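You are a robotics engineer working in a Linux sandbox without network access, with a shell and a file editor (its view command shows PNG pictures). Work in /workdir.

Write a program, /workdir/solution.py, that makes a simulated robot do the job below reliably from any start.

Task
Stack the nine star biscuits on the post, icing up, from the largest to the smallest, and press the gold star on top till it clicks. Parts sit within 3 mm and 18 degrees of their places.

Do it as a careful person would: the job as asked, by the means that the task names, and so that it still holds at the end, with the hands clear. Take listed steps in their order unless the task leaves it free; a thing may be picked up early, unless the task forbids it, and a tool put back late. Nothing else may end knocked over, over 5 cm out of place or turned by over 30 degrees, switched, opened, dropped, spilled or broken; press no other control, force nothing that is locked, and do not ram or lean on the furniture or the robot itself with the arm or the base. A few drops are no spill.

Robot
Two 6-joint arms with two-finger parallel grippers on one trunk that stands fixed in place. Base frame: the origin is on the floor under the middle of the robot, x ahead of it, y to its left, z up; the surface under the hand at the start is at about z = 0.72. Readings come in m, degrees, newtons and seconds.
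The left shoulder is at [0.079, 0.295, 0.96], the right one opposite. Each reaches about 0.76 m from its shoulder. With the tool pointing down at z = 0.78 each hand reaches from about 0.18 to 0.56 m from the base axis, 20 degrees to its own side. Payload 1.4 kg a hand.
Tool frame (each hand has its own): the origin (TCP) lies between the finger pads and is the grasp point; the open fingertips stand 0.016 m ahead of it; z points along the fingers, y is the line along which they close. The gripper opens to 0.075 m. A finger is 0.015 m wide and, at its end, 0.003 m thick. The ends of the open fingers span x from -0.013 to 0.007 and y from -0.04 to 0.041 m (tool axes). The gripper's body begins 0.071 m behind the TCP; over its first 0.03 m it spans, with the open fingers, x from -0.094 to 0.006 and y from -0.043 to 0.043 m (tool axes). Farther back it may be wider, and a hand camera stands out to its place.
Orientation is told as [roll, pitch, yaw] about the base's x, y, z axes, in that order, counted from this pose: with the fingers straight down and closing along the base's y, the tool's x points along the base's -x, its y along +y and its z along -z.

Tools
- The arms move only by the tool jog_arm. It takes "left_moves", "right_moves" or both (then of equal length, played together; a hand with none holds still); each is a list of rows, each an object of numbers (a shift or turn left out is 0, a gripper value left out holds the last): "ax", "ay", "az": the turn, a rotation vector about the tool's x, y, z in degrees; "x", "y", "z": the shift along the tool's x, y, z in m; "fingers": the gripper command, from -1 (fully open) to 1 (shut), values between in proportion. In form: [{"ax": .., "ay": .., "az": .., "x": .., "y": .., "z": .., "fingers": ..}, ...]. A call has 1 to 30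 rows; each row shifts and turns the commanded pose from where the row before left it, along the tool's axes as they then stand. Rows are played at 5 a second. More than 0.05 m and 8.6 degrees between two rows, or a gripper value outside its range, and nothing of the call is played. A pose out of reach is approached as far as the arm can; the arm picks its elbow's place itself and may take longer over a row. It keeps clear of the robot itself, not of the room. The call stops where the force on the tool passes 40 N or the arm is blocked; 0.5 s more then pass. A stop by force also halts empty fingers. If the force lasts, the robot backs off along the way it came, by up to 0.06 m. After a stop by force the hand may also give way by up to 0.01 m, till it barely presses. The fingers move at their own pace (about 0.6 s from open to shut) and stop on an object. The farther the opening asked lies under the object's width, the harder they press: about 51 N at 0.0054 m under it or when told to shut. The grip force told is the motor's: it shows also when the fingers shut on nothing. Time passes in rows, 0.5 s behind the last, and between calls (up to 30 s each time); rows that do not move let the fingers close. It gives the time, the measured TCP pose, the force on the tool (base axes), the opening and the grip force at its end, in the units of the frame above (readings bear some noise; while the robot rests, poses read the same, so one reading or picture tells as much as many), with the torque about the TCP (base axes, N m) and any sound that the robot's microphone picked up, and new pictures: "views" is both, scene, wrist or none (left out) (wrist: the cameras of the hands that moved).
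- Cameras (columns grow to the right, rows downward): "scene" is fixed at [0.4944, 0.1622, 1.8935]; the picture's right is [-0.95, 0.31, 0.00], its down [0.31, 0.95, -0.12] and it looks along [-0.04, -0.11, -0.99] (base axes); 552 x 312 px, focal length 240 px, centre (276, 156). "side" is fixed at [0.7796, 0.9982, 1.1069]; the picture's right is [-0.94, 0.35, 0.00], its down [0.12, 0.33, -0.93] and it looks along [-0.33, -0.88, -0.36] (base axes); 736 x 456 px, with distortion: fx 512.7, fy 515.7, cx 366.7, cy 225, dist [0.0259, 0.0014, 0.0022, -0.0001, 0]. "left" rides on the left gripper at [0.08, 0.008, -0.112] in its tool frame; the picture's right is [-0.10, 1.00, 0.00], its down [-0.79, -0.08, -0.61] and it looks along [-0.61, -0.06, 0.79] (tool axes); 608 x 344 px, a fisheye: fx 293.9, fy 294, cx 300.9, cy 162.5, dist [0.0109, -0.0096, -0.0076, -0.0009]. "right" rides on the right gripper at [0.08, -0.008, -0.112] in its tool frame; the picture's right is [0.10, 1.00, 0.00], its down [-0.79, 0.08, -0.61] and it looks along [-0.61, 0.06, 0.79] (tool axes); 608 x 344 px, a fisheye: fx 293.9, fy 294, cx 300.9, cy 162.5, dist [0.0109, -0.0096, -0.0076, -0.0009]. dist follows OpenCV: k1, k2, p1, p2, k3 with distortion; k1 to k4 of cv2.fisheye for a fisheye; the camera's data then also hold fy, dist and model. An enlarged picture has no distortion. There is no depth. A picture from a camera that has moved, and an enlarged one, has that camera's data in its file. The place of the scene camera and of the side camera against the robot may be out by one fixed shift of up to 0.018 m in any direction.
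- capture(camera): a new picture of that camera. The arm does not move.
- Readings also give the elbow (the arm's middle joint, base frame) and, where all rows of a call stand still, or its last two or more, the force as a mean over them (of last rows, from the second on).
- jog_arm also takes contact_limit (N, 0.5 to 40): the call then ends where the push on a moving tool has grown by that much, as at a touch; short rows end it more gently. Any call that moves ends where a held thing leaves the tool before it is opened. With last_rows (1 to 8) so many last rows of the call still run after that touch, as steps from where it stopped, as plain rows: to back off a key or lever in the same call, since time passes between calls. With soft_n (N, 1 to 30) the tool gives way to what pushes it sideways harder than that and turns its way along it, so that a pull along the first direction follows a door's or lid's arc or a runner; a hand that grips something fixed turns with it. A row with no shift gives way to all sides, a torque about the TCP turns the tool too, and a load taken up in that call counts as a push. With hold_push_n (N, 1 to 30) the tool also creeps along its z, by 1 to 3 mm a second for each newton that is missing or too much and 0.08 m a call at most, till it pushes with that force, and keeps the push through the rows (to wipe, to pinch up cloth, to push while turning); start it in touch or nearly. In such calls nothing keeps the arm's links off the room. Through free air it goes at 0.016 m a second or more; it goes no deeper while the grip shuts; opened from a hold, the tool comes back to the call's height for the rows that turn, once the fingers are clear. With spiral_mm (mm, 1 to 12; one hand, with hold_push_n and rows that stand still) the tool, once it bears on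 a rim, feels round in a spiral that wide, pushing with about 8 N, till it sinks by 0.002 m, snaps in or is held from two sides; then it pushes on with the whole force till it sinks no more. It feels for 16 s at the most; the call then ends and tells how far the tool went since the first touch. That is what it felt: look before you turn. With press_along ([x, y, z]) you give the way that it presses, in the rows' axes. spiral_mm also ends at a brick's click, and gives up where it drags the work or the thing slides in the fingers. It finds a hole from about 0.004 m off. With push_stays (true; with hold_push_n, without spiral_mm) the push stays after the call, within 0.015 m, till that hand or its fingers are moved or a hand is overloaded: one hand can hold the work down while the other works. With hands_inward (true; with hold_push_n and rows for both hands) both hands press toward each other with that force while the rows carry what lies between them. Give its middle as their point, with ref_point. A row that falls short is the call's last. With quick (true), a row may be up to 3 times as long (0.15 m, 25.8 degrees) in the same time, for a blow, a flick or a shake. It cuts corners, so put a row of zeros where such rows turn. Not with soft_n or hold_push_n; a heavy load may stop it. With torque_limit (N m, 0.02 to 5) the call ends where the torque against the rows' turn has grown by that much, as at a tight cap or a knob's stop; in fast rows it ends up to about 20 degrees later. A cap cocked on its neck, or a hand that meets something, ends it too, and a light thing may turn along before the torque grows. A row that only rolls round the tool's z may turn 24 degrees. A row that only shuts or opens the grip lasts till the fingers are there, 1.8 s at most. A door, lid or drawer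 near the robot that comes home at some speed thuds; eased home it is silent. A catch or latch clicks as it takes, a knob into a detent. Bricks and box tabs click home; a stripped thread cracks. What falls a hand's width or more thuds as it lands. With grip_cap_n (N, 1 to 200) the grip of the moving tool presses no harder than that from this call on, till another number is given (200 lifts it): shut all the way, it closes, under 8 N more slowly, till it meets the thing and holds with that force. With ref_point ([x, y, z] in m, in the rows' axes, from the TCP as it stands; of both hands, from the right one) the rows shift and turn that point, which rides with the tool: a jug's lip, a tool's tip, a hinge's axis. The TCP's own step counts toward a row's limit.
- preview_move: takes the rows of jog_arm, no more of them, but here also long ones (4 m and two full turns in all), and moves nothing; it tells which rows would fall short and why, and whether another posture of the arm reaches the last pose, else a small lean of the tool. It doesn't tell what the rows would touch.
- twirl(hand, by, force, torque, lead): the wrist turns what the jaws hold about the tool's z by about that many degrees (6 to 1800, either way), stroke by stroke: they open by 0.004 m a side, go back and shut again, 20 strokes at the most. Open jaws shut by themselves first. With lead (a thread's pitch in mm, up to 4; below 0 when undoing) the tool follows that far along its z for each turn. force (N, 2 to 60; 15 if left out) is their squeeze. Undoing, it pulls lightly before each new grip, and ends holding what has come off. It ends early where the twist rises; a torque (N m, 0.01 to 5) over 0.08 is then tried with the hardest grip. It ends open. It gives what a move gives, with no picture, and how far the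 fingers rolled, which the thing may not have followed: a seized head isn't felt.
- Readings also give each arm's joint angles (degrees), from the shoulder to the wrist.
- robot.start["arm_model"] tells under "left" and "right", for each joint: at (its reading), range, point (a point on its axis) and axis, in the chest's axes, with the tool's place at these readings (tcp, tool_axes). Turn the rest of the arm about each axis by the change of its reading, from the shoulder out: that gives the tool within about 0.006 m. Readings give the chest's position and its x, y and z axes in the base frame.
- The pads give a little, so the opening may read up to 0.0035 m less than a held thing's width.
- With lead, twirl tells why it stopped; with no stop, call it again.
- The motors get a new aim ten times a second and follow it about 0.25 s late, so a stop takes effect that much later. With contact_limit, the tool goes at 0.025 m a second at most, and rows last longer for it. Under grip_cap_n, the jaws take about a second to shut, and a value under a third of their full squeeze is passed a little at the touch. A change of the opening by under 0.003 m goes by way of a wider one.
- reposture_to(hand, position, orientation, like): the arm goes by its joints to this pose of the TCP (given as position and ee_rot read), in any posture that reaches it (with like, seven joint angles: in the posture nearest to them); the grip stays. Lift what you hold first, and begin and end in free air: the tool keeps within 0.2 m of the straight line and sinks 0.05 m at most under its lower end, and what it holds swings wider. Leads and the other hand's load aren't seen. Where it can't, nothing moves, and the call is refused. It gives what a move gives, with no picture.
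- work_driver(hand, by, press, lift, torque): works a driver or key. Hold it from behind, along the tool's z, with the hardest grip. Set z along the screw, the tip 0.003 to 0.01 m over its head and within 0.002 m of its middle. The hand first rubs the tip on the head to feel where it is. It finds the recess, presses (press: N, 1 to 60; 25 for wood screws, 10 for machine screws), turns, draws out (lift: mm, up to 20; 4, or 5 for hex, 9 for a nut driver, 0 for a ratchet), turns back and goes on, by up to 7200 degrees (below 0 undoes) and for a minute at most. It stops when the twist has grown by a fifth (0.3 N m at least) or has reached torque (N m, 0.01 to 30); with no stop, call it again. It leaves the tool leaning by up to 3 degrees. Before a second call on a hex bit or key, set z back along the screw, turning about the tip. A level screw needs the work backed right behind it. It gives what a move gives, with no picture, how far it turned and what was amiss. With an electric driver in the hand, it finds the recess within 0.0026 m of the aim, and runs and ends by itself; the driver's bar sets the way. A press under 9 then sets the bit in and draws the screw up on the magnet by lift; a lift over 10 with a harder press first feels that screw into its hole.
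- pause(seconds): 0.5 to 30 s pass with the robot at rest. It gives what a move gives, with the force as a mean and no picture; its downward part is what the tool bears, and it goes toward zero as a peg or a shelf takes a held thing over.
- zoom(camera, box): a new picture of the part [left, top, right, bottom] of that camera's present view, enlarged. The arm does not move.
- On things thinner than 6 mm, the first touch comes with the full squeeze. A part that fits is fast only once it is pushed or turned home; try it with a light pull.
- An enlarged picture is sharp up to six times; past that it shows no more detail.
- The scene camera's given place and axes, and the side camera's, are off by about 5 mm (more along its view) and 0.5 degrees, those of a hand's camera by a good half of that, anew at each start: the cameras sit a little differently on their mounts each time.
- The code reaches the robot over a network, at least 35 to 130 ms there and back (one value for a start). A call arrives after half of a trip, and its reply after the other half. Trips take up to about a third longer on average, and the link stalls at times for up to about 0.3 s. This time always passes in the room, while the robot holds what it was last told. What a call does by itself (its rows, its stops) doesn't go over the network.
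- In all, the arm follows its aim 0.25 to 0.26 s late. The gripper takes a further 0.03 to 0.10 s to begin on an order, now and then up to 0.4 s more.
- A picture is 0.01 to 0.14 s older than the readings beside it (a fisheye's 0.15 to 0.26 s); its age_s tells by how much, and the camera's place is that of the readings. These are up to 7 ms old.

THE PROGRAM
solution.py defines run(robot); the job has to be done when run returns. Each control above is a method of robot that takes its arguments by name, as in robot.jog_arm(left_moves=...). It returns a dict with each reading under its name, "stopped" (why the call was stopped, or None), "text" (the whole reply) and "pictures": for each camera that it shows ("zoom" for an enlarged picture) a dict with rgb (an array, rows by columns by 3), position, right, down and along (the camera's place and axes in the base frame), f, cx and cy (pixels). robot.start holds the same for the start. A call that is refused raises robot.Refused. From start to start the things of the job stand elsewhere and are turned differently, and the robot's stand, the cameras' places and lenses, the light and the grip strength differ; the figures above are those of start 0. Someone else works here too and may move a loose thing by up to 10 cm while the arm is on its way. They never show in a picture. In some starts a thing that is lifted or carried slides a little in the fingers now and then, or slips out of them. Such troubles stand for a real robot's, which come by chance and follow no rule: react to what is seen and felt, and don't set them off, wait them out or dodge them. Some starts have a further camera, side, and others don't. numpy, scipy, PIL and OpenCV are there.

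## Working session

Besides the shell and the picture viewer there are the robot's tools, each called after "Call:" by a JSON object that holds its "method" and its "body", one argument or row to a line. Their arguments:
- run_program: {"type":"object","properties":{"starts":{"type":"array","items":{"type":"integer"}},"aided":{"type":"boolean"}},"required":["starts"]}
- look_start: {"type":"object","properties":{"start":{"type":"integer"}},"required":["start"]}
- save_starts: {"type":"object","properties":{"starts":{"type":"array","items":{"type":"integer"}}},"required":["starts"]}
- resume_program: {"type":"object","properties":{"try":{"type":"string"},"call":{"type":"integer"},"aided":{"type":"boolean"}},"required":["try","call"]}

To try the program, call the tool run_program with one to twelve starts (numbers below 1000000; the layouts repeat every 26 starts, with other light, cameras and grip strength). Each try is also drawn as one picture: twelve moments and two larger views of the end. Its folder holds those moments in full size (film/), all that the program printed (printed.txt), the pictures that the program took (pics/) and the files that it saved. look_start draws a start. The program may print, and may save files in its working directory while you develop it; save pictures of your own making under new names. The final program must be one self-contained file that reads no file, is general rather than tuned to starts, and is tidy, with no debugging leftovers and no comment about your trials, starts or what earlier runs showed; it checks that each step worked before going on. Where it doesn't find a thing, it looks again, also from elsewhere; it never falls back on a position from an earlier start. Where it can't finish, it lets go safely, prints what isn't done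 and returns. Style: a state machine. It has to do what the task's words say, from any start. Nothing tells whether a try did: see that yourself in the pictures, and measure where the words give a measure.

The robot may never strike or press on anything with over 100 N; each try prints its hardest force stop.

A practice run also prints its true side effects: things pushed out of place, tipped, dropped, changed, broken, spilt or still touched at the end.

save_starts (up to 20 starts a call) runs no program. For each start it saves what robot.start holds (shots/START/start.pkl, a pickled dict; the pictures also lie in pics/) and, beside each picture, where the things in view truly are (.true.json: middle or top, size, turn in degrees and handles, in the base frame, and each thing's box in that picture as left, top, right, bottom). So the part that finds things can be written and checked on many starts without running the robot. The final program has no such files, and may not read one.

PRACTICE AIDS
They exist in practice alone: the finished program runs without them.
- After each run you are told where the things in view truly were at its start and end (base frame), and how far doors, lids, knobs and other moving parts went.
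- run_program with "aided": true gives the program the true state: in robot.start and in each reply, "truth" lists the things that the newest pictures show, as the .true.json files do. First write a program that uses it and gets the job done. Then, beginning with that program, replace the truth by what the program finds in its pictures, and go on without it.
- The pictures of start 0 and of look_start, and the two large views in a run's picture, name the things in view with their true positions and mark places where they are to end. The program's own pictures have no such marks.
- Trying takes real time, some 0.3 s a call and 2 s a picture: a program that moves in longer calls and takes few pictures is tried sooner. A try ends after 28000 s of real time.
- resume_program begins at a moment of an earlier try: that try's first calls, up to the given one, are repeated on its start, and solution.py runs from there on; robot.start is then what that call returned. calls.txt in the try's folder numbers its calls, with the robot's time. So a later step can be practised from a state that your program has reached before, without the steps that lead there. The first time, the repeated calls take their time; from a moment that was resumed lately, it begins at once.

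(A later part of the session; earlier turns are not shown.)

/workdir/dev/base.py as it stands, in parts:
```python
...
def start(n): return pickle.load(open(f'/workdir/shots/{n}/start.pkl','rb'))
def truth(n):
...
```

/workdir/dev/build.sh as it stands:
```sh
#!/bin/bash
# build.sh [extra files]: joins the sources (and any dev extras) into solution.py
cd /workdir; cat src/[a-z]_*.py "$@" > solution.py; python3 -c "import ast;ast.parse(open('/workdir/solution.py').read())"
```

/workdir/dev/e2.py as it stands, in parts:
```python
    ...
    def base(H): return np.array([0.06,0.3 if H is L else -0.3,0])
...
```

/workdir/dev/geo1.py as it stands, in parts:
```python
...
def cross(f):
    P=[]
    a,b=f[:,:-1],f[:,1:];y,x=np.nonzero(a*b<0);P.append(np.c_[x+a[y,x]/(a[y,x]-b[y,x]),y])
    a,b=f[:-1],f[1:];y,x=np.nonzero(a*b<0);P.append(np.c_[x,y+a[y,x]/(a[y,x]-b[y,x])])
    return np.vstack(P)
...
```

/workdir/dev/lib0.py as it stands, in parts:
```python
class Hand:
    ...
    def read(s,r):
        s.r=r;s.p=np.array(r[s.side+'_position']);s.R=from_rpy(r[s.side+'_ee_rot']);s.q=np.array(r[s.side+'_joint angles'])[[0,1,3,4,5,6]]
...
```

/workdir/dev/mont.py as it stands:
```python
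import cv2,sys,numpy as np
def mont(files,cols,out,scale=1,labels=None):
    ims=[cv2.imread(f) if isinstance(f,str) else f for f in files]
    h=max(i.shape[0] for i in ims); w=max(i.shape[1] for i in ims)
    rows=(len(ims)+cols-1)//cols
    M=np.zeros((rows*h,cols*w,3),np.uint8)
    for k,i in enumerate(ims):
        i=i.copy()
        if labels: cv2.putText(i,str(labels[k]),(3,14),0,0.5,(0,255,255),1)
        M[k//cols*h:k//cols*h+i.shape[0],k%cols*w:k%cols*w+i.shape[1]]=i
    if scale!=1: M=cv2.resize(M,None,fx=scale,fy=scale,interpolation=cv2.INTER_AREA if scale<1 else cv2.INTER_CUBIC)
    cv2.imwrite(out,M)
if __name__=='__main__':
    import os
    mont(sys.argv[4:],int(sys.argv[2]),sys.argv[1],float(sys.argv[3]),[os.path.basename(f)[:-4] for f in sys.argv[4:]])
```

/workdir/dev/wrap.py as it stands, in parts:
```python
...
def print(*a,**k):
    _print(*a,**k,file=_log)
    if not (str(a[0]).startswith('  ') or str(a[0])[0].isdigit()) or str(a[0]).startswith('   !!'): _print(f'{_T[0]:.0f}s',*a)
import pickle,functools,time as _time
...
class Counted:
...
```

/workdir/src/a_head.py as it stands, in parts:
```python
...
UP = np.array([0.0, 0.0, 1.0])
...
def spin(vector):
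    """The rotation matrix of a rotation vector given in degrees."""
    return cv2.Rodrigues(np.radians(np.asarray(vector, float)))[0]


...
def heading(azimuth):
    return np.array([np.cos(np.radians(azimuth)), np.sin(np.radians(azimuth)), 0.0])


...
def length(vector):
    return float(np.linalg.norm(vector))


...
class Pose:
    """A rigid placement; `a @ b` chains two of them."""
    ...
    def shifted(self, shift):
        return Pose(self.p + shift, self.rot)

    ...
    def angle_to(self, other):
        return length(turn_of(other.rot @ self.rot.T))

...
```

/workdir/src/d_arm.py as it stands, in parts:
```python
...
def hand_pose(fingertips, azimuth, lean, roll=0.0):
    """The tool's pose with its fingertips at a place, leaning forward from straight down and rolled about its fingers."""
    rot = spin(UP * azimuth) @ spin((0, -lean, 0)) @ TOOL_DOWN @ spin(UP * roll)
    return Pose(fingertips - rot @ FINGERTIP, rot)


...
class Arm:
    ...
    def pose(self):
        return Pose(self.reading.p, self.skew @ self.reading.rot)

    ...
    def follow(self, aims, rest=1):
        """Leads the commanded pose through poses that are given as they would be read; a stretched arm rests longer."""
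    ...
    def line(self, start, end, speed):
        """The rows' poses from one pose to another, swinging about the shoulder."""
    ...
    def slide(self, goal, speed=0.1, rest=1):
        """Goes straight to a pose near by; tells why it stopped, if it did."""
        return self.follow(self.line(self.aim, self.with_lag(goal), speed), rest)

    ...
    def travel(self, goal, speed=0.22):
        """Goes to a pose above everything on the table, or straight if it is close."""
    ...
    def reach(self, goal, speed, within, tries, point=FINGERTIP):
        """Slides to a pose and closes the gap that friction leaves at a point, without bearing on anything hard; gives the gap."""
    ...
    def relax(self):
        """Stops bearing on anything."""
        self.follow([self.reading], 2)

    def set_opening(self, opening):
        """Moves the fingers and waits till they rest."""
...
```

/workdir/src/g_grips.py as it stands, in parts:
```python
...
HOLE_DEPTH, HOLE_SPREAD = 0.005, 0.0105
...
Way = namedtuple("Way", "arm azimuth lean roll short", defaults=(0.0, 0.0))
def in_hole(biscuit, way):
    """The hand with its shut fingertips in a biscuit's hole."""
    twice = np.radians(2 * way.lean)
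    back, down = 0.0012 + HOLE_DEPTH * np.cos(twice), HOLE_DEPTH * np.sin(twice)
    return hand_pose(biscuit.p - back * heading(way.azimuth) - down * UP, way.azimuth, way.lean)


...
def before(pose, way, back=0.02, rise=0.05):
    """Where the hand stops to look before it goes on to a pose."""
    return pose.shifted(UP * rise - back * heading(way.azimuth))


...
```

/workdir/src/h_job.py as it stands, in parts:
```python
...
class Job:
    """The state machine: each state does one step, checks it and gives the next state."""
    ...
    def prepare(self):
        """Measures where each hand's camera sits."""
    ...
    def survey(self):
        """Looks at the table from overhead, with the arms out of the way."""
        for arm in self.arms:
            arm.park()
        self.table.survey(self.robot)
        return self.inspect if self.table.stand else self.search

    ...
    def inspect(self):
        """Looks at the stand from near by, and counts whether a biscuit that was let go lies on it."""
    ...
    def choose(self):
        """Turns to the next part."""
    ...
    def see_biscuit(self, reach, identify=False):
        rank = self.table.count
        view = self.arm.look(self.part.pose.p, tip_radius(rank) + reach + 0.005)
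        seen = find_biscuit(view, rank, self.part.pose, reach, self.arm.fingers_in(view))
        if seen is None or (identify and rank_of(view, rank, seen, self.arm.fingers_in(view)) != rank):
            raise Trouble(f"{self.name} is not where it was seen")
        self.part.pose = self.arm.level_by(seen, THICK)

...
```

```bash
cd /workdir; awk '/k=5/{p=1} p' runs/027_start60/log.txt | head -90; grep -n -B12 -A12 "pin is not" runs/027_start68/log.txt | head -70
```

```text
222s approach k=5 left az=49 lean=42 r0 s0 open=2.0 calls=143
   [47] biscuit [1.0] 359 [-6.5 -7.1  5.6] [0.2 0.4 1.2]
226s pick k=5 left az=51 lean=42 r0 s0 open=2.0 calls=145
   [48] biscuit [0.99] 356 [-0.3  1.1 -0.2] [0.1 0.  0.3]
   settle 0 0.4 [-0.3 -0.2 -0.2] 0.4
238s carry k=5 left az=51 lean=42 r0 s0 open=7.2 calls=152
carry: biscuit 6 slipped from the fingers
242s recover k=5 left az=-26 lean=42 r0 s0 open=10.0 calls=154
245s survey k=5 left az=-26 lean=42 r0 s0 open=2.0 calls=156
   stand [470.8 133.5 721. ] ranks [5.06, 5.99, 6.93, 7.93] bare [(610, 0.81, [0.39, -0.14])]
249s inspect k=5 left az=-26 lean=42 r0 s0 open=2.0 calls=164
   [49] stand [0.82, 0.8] 296 [ 2.6 -4.1 -1.5] [-0.2 -0.8 -0.6]
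255s approach k=5 left az=51 lean=42 r0 s0 open=2.0 calls=166
   [50] biscuit [0.99] 358 [-7.3 -5.8  4. ] [0.2 0.9 1.5]
259s pick k=5 left az=53 lean=42 r0 s0 open=2.0 calls=168
   [51] biscuit [0.99] 356 [ 0.4  0.2 -0.5] [ 0.4 -0.2  0.1]
   settle 2 0.6 [ 0.5 -0.2 -0.2] 0.6
268s carry k=5 left az=53 lean=42 r0 s0 open=7.2 calls=177
carry: biscuit 6 slipped from the fingers
274s recover k=5 left az=33 lean=42 r0 s0 open=10.0 calls=179
278s survey k=5 left az=33 lean=42 r0 s0 open=2.0 calls=182
   stand [472.5 129.8 718.8] ranks [5.06, 5.99, 6.94, 7.93] bare [(610, 0.82, [0.39, -0.14])]
283s inspect k=5 left az=33 lean=42 r0 s0 open=2.0 calls=190
   [52] stand [0.83, 0.81] 300 [-0.5 -1.1 -0.7] [ 0.1 -0.4 -0.1]
288s approach k=5 left az=52 lean=42 r0 s0 open=2.0 calls=192
   [53] biscuit [0.99] 357 [-6.9 -6.4  5. ] [-0.4  0.5  1.5]
295s pick k=5 left az=54 lean=42 r0 s0 open=2.0 calls=194
   [54] biscuit [0.99] 356 [-0.2  0.3  0.1] [0.1 0.  0.1]
   settle 2 0.6 [-0.1  0.1  0.6] 0.6
304s carry k=5 left az=54 lean=42 r0 s0 open=7.2 calls=203
carry: biscuit 6 slipped from the fingers
309s recover k=5 left az=-27 lean=42 r0 s0 open=10.0 calls=205
312s survey k=5 left az=-27 lean=42 r0 s0 open=2.0 calls=208
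   stand [471.4 128.5 718. ] ranks [5.06, 5.99, 6.93, 7.93] bare [(612, 0.82, [0.39, -0.14])]
317s inspect k=5 left az=-27 lean=42 r0 s0 open=2.0 calls=216
   [55] stand [0.8, 0.76] 288 [1.4 0.7 0.3] [-0.1 -0.5  0.1]
323s approach k=5 left az=54 lean=42 r0 s0 open=2.0 calls=218
   [56] biscuit [0.99] 357 [-6.4 -6.1  5.4] [0.1 0.5 1.4]
329s pick k=5 left az=56 lean=42 r0 s0 open=2.0 calls=220
   [57] biscuit [0.99] 357 [-0.6  0.9 -0.4] [0.  0.  0.1]
   settle 0 0.5 [ 0.4 -0.2  0.3] 0.2
336s carry k=5 left az=56 lean=42 r0 s0 open=7.4 calls=227
carry: biscuit 6 slipped from the fingers
341s recover k=5 left az=33 lean=42 r0 s0 open=10.0 calls=229
345s survey k=5 left az=33 lean=42 r0 s0 open=2.0 calls=232
   stand [472.3 129.3 717.9] ranks [5.08, 5.99, 6.94, 7.93] bare [(611, 0.82, [0.39, -0.14])]
350s inspect k=5 left az=33 lean=42 r0 s0 open=2.0 calls=240
   [58] stand [0.82, 0.8] 297 [ 1.  -0.1  1.6] [-0.4 -0.9 -0.2]
356s approach k=5 left az=56 lean=36 r0 s0 open=2.0 calls=242
   [59] biscuit [1.0] 360 [-7.1 -5.3  4.2] [0.5 1.1 1.3]
360s pick k=5 left az=57 lean=36 r0 s0 open=2.0 calls=244
   [60] biscuit [0.99] 350 [-0.7  0.5 -0.3] [ 0.  -0.1  0.1]
   settle 0 0.3 [ 0.2 -0.1 -0.2] 0.3
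368s carry k=5 left az=57 lean=36 r0 s0 open=7.6 calls=251
carry: biscuit 6 slipped from the fingers
373s recover k=5 left az=-27 lean=36 r0 s0 open=10.0 calls=253
377s survey k=5 left az=-27 lean=36 r0 s0 open=2.0 calls=256
   stand [472.3 129.6 718.8] ranks [5.06, 5.99, 6.93, 7.93] bare [(611, 0.81, [0.39, -0.14])]
381s inspect k=5 left az=-27 lean=36 r0 s0 open=2.0 calls=264
   [61] stand [0.83, 0.8] 299 [-0.2 -1.2 -0.7] [ 0.1 -0.7  0.1]
387s approach k=5 left az=117 lean=36 r0 s0 open=2.0 calls=266
   [62] biscuit [1.0] 359 [-7.6 -4.   6.6] [0.6 0.6 0.1]
397s pick k=5 left az=117 lean=36 r0 s0 open=2.0 calls=269
   [63] biscuit [1.0] 345 [-0.4  0.5  0.1] [0.1 0.  0. ]
   settle 1 0.7 [0.5 0.1 0.6] 0.2
406s carry k=5 left az=117 lean=36 r0 s0 open=10.0 calls=277
carry: biscuit 6 slipped from the fingers
411s recover k=5 left az=33 lean=36 r0 s0 open=10.0 calls=279
415s survey k=5 left az=33 lean=36 r0 s0 open=2.0 calls=282
   stand [471.3 128.3 717.9] ranks [5.07, 5.99, 6.94, 7.93] bare [(610, 0.81, [0.39, -0.14])]
420s inspect k=5 left az=33 lean=36 r0 s0 open=2.0 calls=290
   [64] stand [0.79, 0.76] 285 [ 1.8 -0.5  0.7] [-1.1 -0.8  0.1]
426s approach k=5 left az=119 lean=36 r0 s0 open=2.0 calls=292
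   [65] biscuit [1.0] 359 [-8.  -3.5  7. ] [1.1 0.8 0.2]
435s pick k=5 left az=119 lean=36 r0 s0 open=2.0 calls=295
   [66] biscuit [1.0] 344 [-0.3  0.6  0.1] [-0.  0.  0.]
   settle 0 0.5 [0.  0.3 0.5] 0.2
442s carry k=5 left az=119 lean=36 r0 s0 open=7.6 calls=302
carry: biscuit 6 slipped from the fingers
451s give_up k=5 left az=-27 lean=36 r0 s0 open=10.0 calls=305
Not done: 5 of 9 biscuits are stacked, and the gold star was not seen clicked on the post.
455s leave k=5 left az=-27 lean=36 r0 s0 open=2.0 calls=308
end 459.8 309
158-   [81] stand [0.83, 0.64] 298 [ 0.4 -1.9 -1. ] [-0.1  0.8  3.7]
159-309s approach k=8 left az=-19 lean=42 r0 s0 open=2.4 calls=215
160-   [82] biscuit [1.0] 360 [ 2.2 -0.2 -0.5] [1.1 0.7 0.8]
161-314s pick k=8 left az=-18 lean=42 r0 s0 open=2.4 calls=217
162-   [83] biscuit [1.0] 360 [-0.1 -1.3  0.2] [ 0.  -0.1 -0.1]
163-   settle 0 0.7 [-0.4  0.  -0.6] 0.2
164-326s carry k=8 left az=-18 lean=42 r0 s0 open=6.6 calls=224
165-   [84] held [0.87] 118 [-0.2 -0.3 -0.2] [ 0.1 -0.4 -1.2]
166-   [85] stand [0.84, 0.65] 301 [ 1.3 -8.2 -1.5] [-0.7 -0.5  4.8]
167-330s thread k=8 left az=-32 lean=42 r0 s0 open=6.6 calls=226
168-   [86] held [0.91] 145 [ 0.1 -0.  -0.2] [0.3 0.6 0.2]
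169-   [87] pin [0.32] 48 None
170:thread: the pin is not under the biscuit
171-332s recover k=8 left az=-32 lean=42 r0 s0 open=6.6 calls=228
172-335s relocate k=8 left az=-32 lean=42 r0 s0 open=6.6 calls=230
173-340s carry k=8 left az=-32 lean=42 r0 s0 open=6.6 calls=233
174-   [88] held [0.91] 128 [ 0.  -0.  -0.2] [ 0.  -0.2 -0.3]
175-   [89] stand [0.83, 0.76] 300 [-0.2 -1.1 -2.9] [ 0.6 -0.1 -0.6]
176-344s thread k=8 left az=-87 lean=42 r0 s0 open=6.6 calls=235
177-   [90] held [0.98] 162 [-0.1 -0.2 -0.1] [-0.2 -0.1 -0.2]
178-   [91] pin [0.35] 53 None
179:thread: the pin is not under the biscuit
180-346s recover k=8 left az=-87 lean=42 r0 s0 open=6.6 calls=237
181-349s relocate k=8 left az=-87 lean=42 r0 s0 open=6.6 calls=239
182-354s carry k=8 left az=-87 lean=42 r0 s0 open=6.6 calls=242
183-   [92] held [0.89] 131 [ 0.  -0.  -0.1] [ 0.  -0.4 -0.6]
184-   [93] stand [0.83, 0.7] 299 [ 0.9 -0.   4.6] [-1.1 -0.5  0.8]
185-359s thread k=8 left az=-28 lean=42 r0 s0 open=6.6 calls=244
186-   [94] held [0.97] 168 [ 0.1 -0.1 -0.1] [0.1 0.2 0. ]
187-   [95] pin [0.71] 106 [0.6 0.9 1. ] [-0.3  0.4 -2. ]
188-   settle 2 0.6 [-0.6  0.1 -0. ] 0.3
189-   [96] held [0.97] 172 [ 0.1 -0.  -0.1] [ 0.1  0.  -0. ]
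190-   [97] aside [0.64] 74 [-0.6 -1.1  0. ]
191-   settle 3 0.2 [-0.1  0.   0.2] 0.2
```

View /workdir/runs/027_start60/film.png

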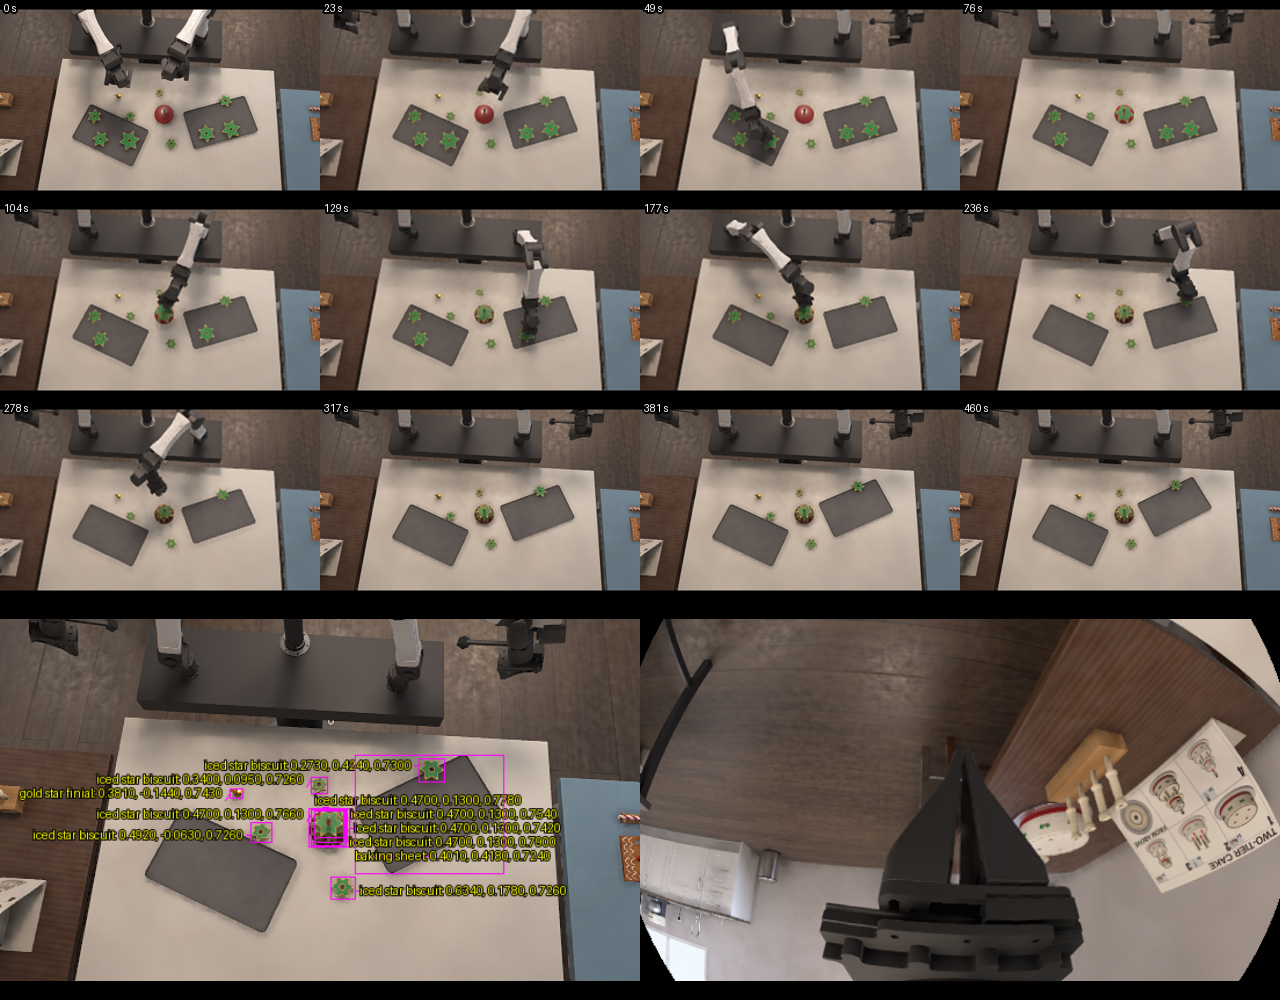

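```bash
cd /workdir; python3 dev/mont.py /tmp/m.png 3 1.0 runs/027_start60/ov_{047,048,051,062,063,066}.jpg; cat > /tmp/p3.py <<'E'
import pickle,sys,re,numpy as np,glob
from scipy.spatial.transform import Rotation as R
np.set_printoptions(precision=1,suppress=True,linewidth=200)
d,t0,t1=sys.argv[1],float(sys.argv[2]),float(sys.argv[3])
M,_=pickle.load(open(d+'/moves.pkl','rb'))
for m in M:
    if t0<=m[1]<=t1: print(m[0],f'{m[1]:.1f}',m[4]*1000,'lag',(m[2]-m[4])*1000,'F',m[7],m[8:])
E
python3 /tmp/p3.py runs/027_start60 226 245;  python3 /tmp/p3.py runs/027_start60 397 412; sed -n '148,156p;270,280p' runs/027_start60/calls.txt | cut -c1-200; ls shots/8/pics; python3 - <<'E'
exec(open('/workdir/dev/base.py').read())
B,S,F,H=truth(8)
for b in B: print(b['centre'],b['size'],{k:v for k,v in b.items() if k not in('name','centre','size')})
print(H)
E
```

```text
left 228.1 [365.3 477.8 764. ] lag [ 0.6  0.8 -2.1] F [0.6, 0.4, 0.8] (1, 2)
left 229.9 [364.7 477.8 746.8] lag [-1.5 -1.1 -3.5] F [0.4, -0.6, -0.3] (1, 4)
left 237.6 [354.5 470.2 765.9] lag [6.  2.8 5.2] F [0.9, 0.2, -3.2] (0, 3)
left 242.3 [415.8 162.8 925. ] lag [-0.9 -1.9 -2.4] F [0.0, -0.7, 1.0] (2, 18)
left 243.6 [416.4 163.6 925.1] lag [-0.6 -0.8 -0.1] F [-0.2, 0.4, 1.3] (2, 1)
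left 397.4 [301.2 424.7 798.9] lag [-1.7 -2.3 -3.8] F [0.1, -0.4, -0.3] (2, 23)
left 399.9 [285.9 435.8 764.8] lag [-2.9 -1.1 -2.7] F [-0.8, 0.2, -0.3] (1, 2)
left 401.4 [282.2 435.4 748.1] lag [-1.9 -0.4 -2.4] F [0.0, 0.7, 0.5] (1, 3)
left 402.4 [282.6 435.8 747.8] lag [-1.3 -0.2 -1.8] F [0.2, -0.5, 0.7] (1, 1)
left 405.7 [285.2 429.8 773.3] lag [1.5 1.  0.9] F [1.3, 0.0, 0.3] (0, 3)
left 411.2 [430.4 102.4 918.4] lag [ 1.  -0.3 -0.6] F [-0.4, 0.3, 0.6] (2, 22)
148 228.2 s zoom
149 229.9 s jog_arm
150 235.7 s jog_arm
151 236.4 s jog_arm
152 237.6 s jog_arm
153 242.3 s jog_arm
154 242.4 s zoom
155 243.6 s jog_arm
156 244.8 s jog_arm
270 398.7 s jog_arm
271 399.9 s jog_arm
272 399.9 s zoom
273 401.4 s jog_arm
274 402.4 s jog_arm
275 403.6 s jog_arm
276 404.4 s jog_arm
277 405.7 s jog_arm
278 411.2 s jog_arm
279 411.2 s zoom
280 412.4 s jog_arm
000_left.json
000_left.png
000_left.true.json
000_right.json
000_right.png
000_right.true.json
000_scene.json
000_scene.png
000_scene.true.json
000_side.json
000_side.png
000_side.true.json
[0.633, -0.053, 0.73] [0.116, 0.102, 0.012] {'yaw': 103.0, 'tilt': 0, 'foot_top_z': [0.724, 0.736]}
[0.534, 0.509, 0.73] [0.094, 0.108, 0.012] {'yaw': -160.0, 'tilt': 0, 'foot_top_z': [0.724, 0.736], 'box': [469, 132, 518, 184]}
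[0.566, 0.372, 0.73] [0.099, 0.087, 0.012] {'yaw': -52.0, 'tilt': 0, 'foot_top_z': [0.724, 0.736], 'box': [426, 156, 452, 175]}
[0.635, -0.216, 0.73] [0.08, 0.091, 0.012] {'yaw': -64.0, 'tilt': 0, 'foot_top_z': [0.724, 0.736], 'box': [132, 205, 155, 227]}
[0.508, -0.267, 0.73] [0.083, 0.073, 0.012] {'yaw': -59.0, 'tilt': 0, 'foot_top_z': [0.724, 0.736], 'box': [89, 162, 124, 197]}
[0.368, 0.48, 0.731] [0.066, 0.074, 0.012] {'yaw': 49.0, 'tilt': 0, 'foot_top_z': [0.725, 0.737], 'box': [482, 53, 525, 103]}
[0.634, 0.178, 0.726] [0.066, 0.058, 0.012] {'yaw': -150.0, 'tilt': 0, 'foot_top_z': [0.72, 0.732], 'box': [309, 199, 344, 225]}
[0.492, -0.063, 0.726] [0.051, 0.058, 0.012] {'yaw': -40.0, 'tilt': 0, 'foot_top_z': [0.72, 0.732], 'box': [170, 150, 198, 178]}
[0.34, 0.095, 0.726] [0.05, 0.044, 0.012] {'yaw': 54.0, 'tilt': 0, 'foot_top_z': [0.72, 0.732], 'box': [235, 53, 270, 90]}
[{'name': 'baking sheet', 'centre': [0.493, 0.451, 0.724], 'size': [0.38, 0.22, 0.009], 'yaw': -71.0, 'tilt': 0, 'foot_top_z': [0.72, 0.729], 'box': [354, 28, 562, 204]}]
```

View /tmp/m.png

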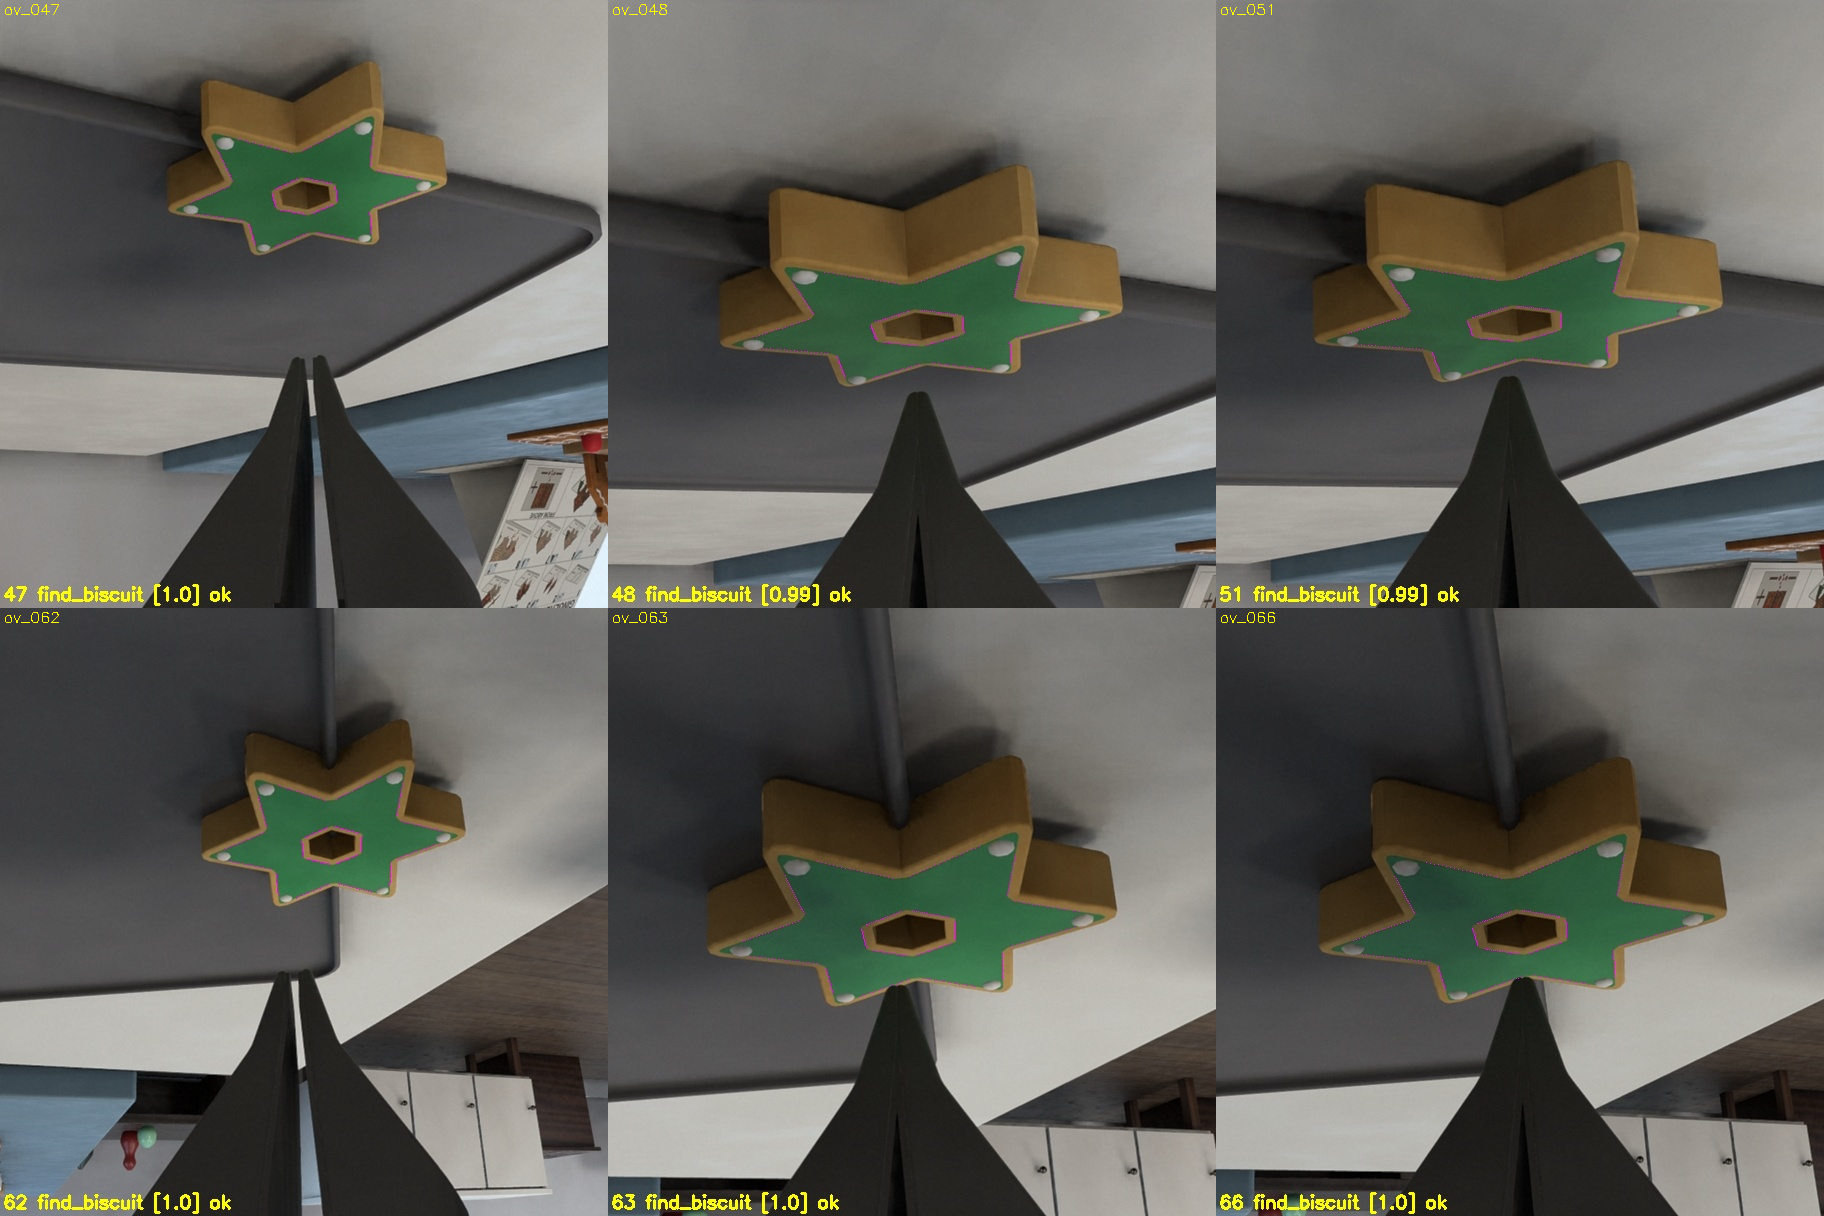

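```bash
cd /workdir; cat > dev/x_stuck.py <<'E'


def tell(J,label):
    r=J.robot.capture(camera='side') if 'side' in J.robot.start['pictures'] else J.robot.capture(camera='scene')
    r2=J.robot.capture(camera=J.arm.side)
    T={(t['name'],tuple(t['centre'])):t for t in r['truth']+r2['truth']}.values()
    near=lambda s:min([t for t in T if s in t['name']],key=lambda t:length(np.array(t['centre'])-J.part.pose.p),default=None)
    f=lambda t:t and (t['centre'],t['yaw'],t['tilt'],t['foot_top_z'])
    a=J.arm
    print(f'> {label} open {a.opening*1000:.1f} F',np.array(a.reply[a.side+'_wrist_force']),'M',a.reply[a.side+'_moment'],'lag',(a.aim.p-a.reading.p)*1000,f'{a.aim.angle_to(a.reading):.1f}',f(near('iced')),f(near('sheet')))
def about(pose,point,turn): return Pose(point,spin(turn))@pose.shifted(-point)
def goto_biscuit(robot,rank=5):
    J=Job(Counted(robot));J.prepare();J.survey();J.inspect()
    J.table.biscuits=[p for p in J.table.biscuits if p.rank>rank-0.5];J.table.count=rank
    s=J.choose()
    while s!=J.pick: s=s()
    return J
def grip(J,spread=HOLE_SPREAD):
    arm, way = J.arm, J.way
    arm.set_opening(0.0)
    arm.reach(before(in_hole(J.part.pose, way), way, 0.0, 0.016), 0.1, 0.003, 1)
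    J.see_biscuit(0.02)
    g = in_hole(J.part.pose, way)
    arm.reach(g, 0.03, 0.0009, 5)
    arm.set_opening(spread)
    return g
E
cat > dev/x1.py <<'E'
def run(robot):
    J=goto_biscuit(robot);a=J.arm
    g=grip(J);tell(J,'gripped');base=a.aim;c=J.part.pose.p-UP*0.003
    def lift(label,h=0.016,wait=1):
        a.follow(a.line(a.aim,base.shifted(UP*h),0.03),wait);tell(J,label)
    def back(): a.follow(a.line(a.aim,base,0.03),1)
    lift('lift');a.follow([],60);tell(J,'12 s later');back()
    for t in (15,-15,30,-30):
        a.follow(a.line(a.aim,about(base,c,UP*t).shifted(UP*0.004),0.05),3);tell(J,f'twist {t}')
    back();lift('lift');back()
    a.set_opening(0.014);tell(J,'harder')
    for t in (20,-20):
        a.follow(a.line(a.aim,about(base,c,UP*t).shifted(UP*0.004),0.05),3);tell(J,f'twist {t}')
    back();lift('lift');back()
    for name,ax in (('pitch',np.cross(UP,heading(J.way.azimuth))),('roll',heading(J.way.azimuth))):
        for t in (10,-10):
            a.follow(a.line(a.aim,about(base,c,ax*t).shifted(UP*0.004),0.05),3);tell(J,f'{name} {t}')
        back();lift('lift');back()
    a.set_opening(0.002);lift('off',0.05)
E
dev/build.sh dev/wrap.py dev/x_stuck.py dev/x1.py
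```

```text
(no output)
```

Call:
{"method": "run_program", "body": {
  "starts": [60],
  "aided": true
}}

```text
start 60: the program ran to its end; ended at 106 s after 98 calls; force stops 0; side effects: none; picture: runs/028_start60/film.png
truly, at the start (base frame, m): iced star biscuit middle [0.633, -0.053, 0.73], turned 103.0 degrees; iced star biscuit middle [0.534, 0.509, 0.73], turned -160.0 degrees; iced star biscuit middle [0.566, 0.372, 0.73], turned -52.0 degrees; iced star biscuit middle [0.635, -0.216, 0.73], turned -64.0 degrees; iced star biscuit middle [0.508, -0.267, 0.73], turned -59.0 degrees; iced star biscuit middle [0.368, 0.48, 0.731], turned 49.0 degrees; iced star biscuit middle [0.634, 0.178, 0.726], turned -150.0 degrees; iced star biscuit middle [0.492, -0.063, 0.726], turned -40.0 degrees; iced star biscuit middle [0.34, 0.095, 0.726], turned 54.0 degrees; gold star finial middle [0.381, -0.144, 0.743], turned 87.0 degrees; biscuit tree stand middle [0.47, 0.13, 0.79], turned -90.0 degrees; baking sheet middle [0.603, -0.164, 0.724], turned -111.0 degrees; baking sheet middle [0.493, 0.451, 0.724], turned -71.0 degrees
truly, at the end (base frame, m): iced star biscuit middle [0.633, -0.053, 0.73], turned 103.0 degrees; iced star biscuit middle [0.535, 0.51, 0.73], turned -160.0 degrees; iced star biscuit middle [0.567, 0.373, 0.73], turned -52.0 degrees; iced star biscuit middle [0.635, -0.216, 0.73], turned -64.0 degrees; iced star biscuit middle [0.508, -0.267, 0.73], turned -59.0 degrees; iced star biscuit middle [0.371, 0.484, 0.731], turned 49.0 degrees; iced star biscuit middle [0.634, 0.178, 0.726], turned -150.0 degrees; iced star biscuit middle [0.492, -0.063, 0.726], turned -40.0 degrees; iced star biscuit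 middle [0.34, 0.095, 0.726], turned 54.0 degrees; gold star finial middle [0.381, -0.144, 0.743], turned 87.0 degrees; baking sheet middle [0.495, 0.453, 0.724], turned -71.0 degrees; biscuit tree stand middle [0.47, 0.13, 0.79], turned -90.0 degrees
0.731], 49.0, 0, [0.725, 0.737]) ([0.494, 0.452, 0.724], -71.0, 0, [0.72, 0.729])
68s > twist -30 open 10.0 F [ 0.2  0.4 -0.1] M [0.01, 0.01, -0.02] lag [-3.1 -0.8 -1.8] 0.6 ([0.369, 0.482, 0.731], 49.0, 0, [0.725, 0.737]) ([0.494, 0.452, 0.724], -71.0, 0, [0.72, 0.729])
71s > lift open 10.0 F [ 0.5 -1.1 -0.9] M [0.05, -0.02, 0.05] lag [ 0.7 -0.5  1.7] 0.4 ([0.369, 0.482, 0.731], 49.0, 0, [0.725, 0.737]) ([0.494, 0.452, 0.724], -71.0, 0, [0.72, 0.729])
74s > harder open 14.0 F [-0.2 -0.4  1.3] M [0.01, -0.04, 0.01] lag [-5.5 -3.5 -6.3] 1.7 ([0.37, 0.483, 0.731], 49.0, 0, [0.725, 0.737]) ([0.494, 0.452, 0.724], -71.0, 0, [0.72, 0.729])
76s > twist 20 open 14.0 F [-0.6  0.6  0. ] M [-0.06, -0.01, 0.04] lag [-2.3 -2.  -3.7] 1.0 ([0.37, 0.483, 0.731], 49.0, 0, [0.725, 0.737]) ([0.494, 0.452, 0.724], -71.0, 0, [0.72, 0.729])
79s > twist -20 open 14.0 F [ 1.2  0.7 -0.4] M [-0.02, -0.02, 0.02] lag [-3.3 -1.6 -1.9] 1.0 ([0.37, 0.483, 0.731], 49.0, 0, [0.725, 0.737]) ([0.494, 0.452, 0.724], -71.0, 0, [0.72, 0.729])
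82s > lift open 14.0 F [ 0.9  0.4 -1.5] M [0.0, 0.01, -0.01] lag [-0.4 -0.9  1.1] 0.3 ([0.37, 0.483, 0.731], 49.0, 0, [0.725, 0.737]) ([0.494, 0.452, 0.724], -71.0, 0, [0.72, 0.729])
85s > pitch 10 open 14.0 F [-0.9 -0.4  0.2] M [0.02, -0.05, -0.03] lag [-3.7 -0.6 -2.3] 1.2 ([0.37, 0.483, 0.731], 49.0, 0, [0.725, 0.737]) ([0.495, 0.452, 0.724], -71.0, 0, [0.72, 0.729])
88s > pitch -10 open 14.0 F [ 0.3  0.4 -0.1] M [0.01, 0.01, 0.0] lag [-2.9 -0.8 -3.1] 0.5 ([0.37, 0.483, 0.731], 49.0, 0, [0.725, 0.737]) ([0.495, 0.452, 0.724], -71.0, 0, [0.72, 0.729])
92s > lift open 14.0 F [-0.1  0.3 -1.5] M [0.01, -0.04, 0.02] lag [0.7 0.  1.7] 0.2 ([0.37, 0.483, 0.731], 49.0, 0, [0.725, 0.737]) ([0.494, 0.452, 0.724], -71.0, 0, [0.72, 0.729])
95s > roll 10 open 14.0 F [-1.5 -0.1  1.1] M [0.03, -0.05, 0.02] lag [-3.6 -2.1 -4.4] 1.4 ([0.371, 0.483, 0.731], 49.0, 0, [0.725, 0.737]) ([0.495, 0.453, 0.724], -71.0, 0, [0.72, 0.729])
98s > roll -10 open 14.0 F [-0.5 -0.5  0.2] M [0.01, 0.04, 0.01] lag [-4.4 -3.  -3.4] 1.1 ([0.371, 0.483, 0.731], 49.0, 0, [0.725, 0.737]) ([0.495, 0.453, 0.724], -71.0, 0, [0.72, 0.729])
101s > lift open 14.0 F [1.1 0.3 0.6] M [0.01, 0.0, 0.02] lag [ 0.8 -0.6  1.1] 0.2 ([0.371, 0.483, 0.731], 49.0, 0, [0.725, 0.737]) ([0.495, 0.452, 0.724], -71.0, 0, [0.72, 0.729])
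106s > off open 2.0 F [ 0.7 -0.3 -0.3] M [0.01, -0.02, 0.02] lag [2.7 1.2 2.2] 0.3 ([0.371, 0.484, 0.731], 49.0, 0, [0.725, 0.737]) ([0.495, 0.453, 0.724], -71.0, 0, [0.72, 0.729])
```

```bash
cd /workdir; grep "^>" runs/028_start60/log.txt | head -7
```

```text
> gripped open 6.4 F [ 0. -1.  2.] M [-0.01, 0.02, -0.02] lag [-1.1 -0.5 -1.9] 0.3 ([0.369, 0.481, 0.731], 49.0, 0, [0.725, 0.737]) ([0.494, 0.451, 0.724], -71.0, 0, [0.72, 0.729])
> lift open 6.6 F [ 0.9 -1.1 -2.6] M [0.02, 0.04, 0.03] lag [4.1 2.1 6.5] 1.3 ([0.363, 0.478, 0.738], 50.0, 2, [0.73, 0.745]) ([0.488, 0.449, 0.728], -71.0, 2, [0.72, 0.736])
> 12 s later open 6.8 F [ 0.3  1.1 -2. ] M [-0.01, 0.0, 0.04] lag [4.3 2.3 6.5] 1.3 ([0.363, 0.478, 0.738], 50.0, 2, [0.73, 0.745]) ([0.488, 0.449, 0.728], -70.0, 2, [0.72, 0.736])
> twist 15 open 7.0 F [-0.5 -0.5  0. ] M [-0.03, 0.0, -0.03] lag [1.5 3.  0.1] 1.5 ([0.367, 0.478, 0.731], 50.0, 0, [0.725, 0.737]) ([0.491, 0.45, 0.724], -70.0, 0, [0.72, 0.729])
> twist -15 open 7.4 F [-0.1  0.5  0. ] M [0.02, 0.01, 0.05] lag [-0.7 -0.5  0.7] 0.7 ([0.369, 0.482, 0.731], 49.0, 0, [0.725, 0.737]) ([0.494, 0.452, 0.724], -71.0, 0, [0.72, 0.729])
> twist 30 open 10.0 F [-0.2 -0.5  0.6] M [0.04, -0.05, -0.01] lag [-2.7 -1.7 -4. ] 1.2 ([0.369, 0.482, 0.731], 49.0, 0, [0.725, 0.737]) ([0.494, 0.452, 0.724], -71.0, 0, [0.72, 0.729])
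> twist -30 open 10.0 F [ 0.2  0.4 -0.1] M [0.01, 0.01, -0.02] lag [-3.1 -0.8 -1.8] 0.6 ([0.369, 0.482, 0.731], 49.0, 0, [0.725, 0.737]) ([0.494, 0.452, 0.724], -71.0, 0, [0.72, 0.729])
```

```bash
cd /workdir; cat > dev/x1.py <<'E'
def run(robot):
    J=goto_biscuit(robot);a=J.arm
    a.set_opening(0.0)
    way=Way(a,35,20)
    for az,r in ((199,0.024),(139,0.024),(259,0.024),(199,0.024)):
        a.travel(before(hand_pose(J.part.pose.p,way.azimuth,way.lean),way,0.0,0.04));J.see_biscuit(0.03)
        g=hand_pose(J.part.pose.p+r*heading(az),way.azimuth,way.lean)
        a.reach(g.shifted(UP*0.006),0.04,0.001,4)
        for i in range(12):
            a.slide(Pose(np.r_[g.p[:2],a.pose.p[2]-0.006],g.rot),0.03)
            if i%3==2: tell(J,f'press {az} {i} z {(a.pose.p[2]-g.p[2])*1000:.1f}')
            if a.reply['left_wrist_force'][2]>20: break
        a.relax();a.slide(a.pose.shifted(UP*0.03));tell(J,'up')
E
dev/build.sh dev/wrap.py dev/x_stuck.py dev/x1.py; sed -i "s/str(a\[0\]).startswith('  ') or/str(a[0]).startswith(('  ','>')) or/" dev/wrap.py; dev/build.sh dev/wrap.py dev/x_stuck.py dev/x1.py
```

```text
(no output)
```

Call:
{"method": "run_program", "body": {
  "starts": [60],
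  "aided": true
}}

```text
start 60: the program ran to its end; ended at 109 s after 120 calls; force stops 9, the hardest at 40 N; side effects: none; picture: runs/029_start60/film.png
truly, at the start (base frame, m): iced star biscuit middle [0.633, -0.053, 0.73], turned 103.0 degrees; iced star biscuit middle [0.534, 0.509, 0.73], turned -160.0 degrees; iced star biscuit middle [0.566, 0.372, 0.73], turned -52.0 degrees; iced star biscuit middle [0.635, -0.216, 0.73], turned -64.0 degrees; iced star biscuit middle [0.508, -0.267, 0.73], turned -59.0 degrees; iced star biscuit middle [0.368, 0.48, 0.731], turned 49.0 degrees; iced star biscuit middle [0.634, 0.178, 0.726], turned -150.0 degrees; iced star biscuit middle [0.492, -0.063, 0.726], turned -40.0 degrees; iced star biscuit middle [0.34, 0.095, 0.726], turned 54.0 degrees; gold star finial middle [0.381, -0.144, 0.743], turned 87.0 degrees; biscuit tree stand middle [0.47, 0.13, 0.79], turned -90.0 degrees; baking sheet middle [0.603, -0.164, 0.724], turned -111.0 degrees; baking sheet middle [0.493, 0.451, 0.724], turned -71.0 degrees
truly, at the end (base frame, m): iced star biscuit middle [0.633, -0.053, 0.73], turned 103.0 degrees; iced star biscuit middle [0.534, 0.509, 0.73], turned -160.0 degrees; iced star biscuit middle [0.565, 0.372, 0.73], turned -52.0 degrees; iced star biscuit middle [0.635, -0.216, 0.73], turned -64.0 degrees; iced star biscuit middle [0.508, -0.267, 0.73], turned -59.0 degrees; iced star biscuit middle [0.369, 0.481, 0.73], turned 49.0 degrees; iced star biscuit middle [0.634, 0.178, 0.726], turned -150.0 degrees; iced star biscuit middle [0.492, -0.063, 0.726], turned -40.0 degrees; iced star biscuit middle [0.34, 0.095, 0.726], turned 54.0 degrees; gold star finial middle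 [0.381, -0.144, 0.743], turned 87.0 degrees; baking sheet middle [0.493, 0.451, 0.724], turned -71.0 degrees; biscuit tree stand middle [0.47, 0.13, 0.79], turned -90.0 degrees
40s    !! None stopped in row 3 (left hand): the force on the tool passed its limit at 40 N (the readings are from after the stop); the commanded pose is now the measured one
42s    !! None stopped in row 3 (left hand): the force on the tool passed its limit at 40 N (the readings are from after the stop); the commanded pose is now the measured one
45s    !! None stopped in row 3 (left hand): the force on the tool passed its limit at 40 N (the readings are from after the stop); the commanded pose is now the measured one
48s    !! None stopped in row 3 (left hand): the force on the tool passed its limit at 40 N (the readings are from after the stop); the commanded pose is now the measured one
51s    !! None stopped in row 2 (left hand): the force on the tool passed its limit at 40 N (the readings are from after the stop); the commanded pose is now the measured one
94s    !! None stopped in row 2 (left hand): the force on the tool passed its limit at 40 N (the readings are from after the stop); the commanded pose is now the measured one
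97s    !! None stopped in row 3 (left hand): the force on the tool passed its limit at 40 N (the readings are from after the stop); the commanded pose is now the measured one
99s    !! None stopped in row 3 (left hand): the force on the tool passed its limit at 40 N (the readings are from after the stop); the commanded pose is now the measured one
103s    !! None stopped in row 3 (left hand): the force on the tool passed its limit at 40 N (the readings are from after the stop); the commanded pose is now the measured one
```

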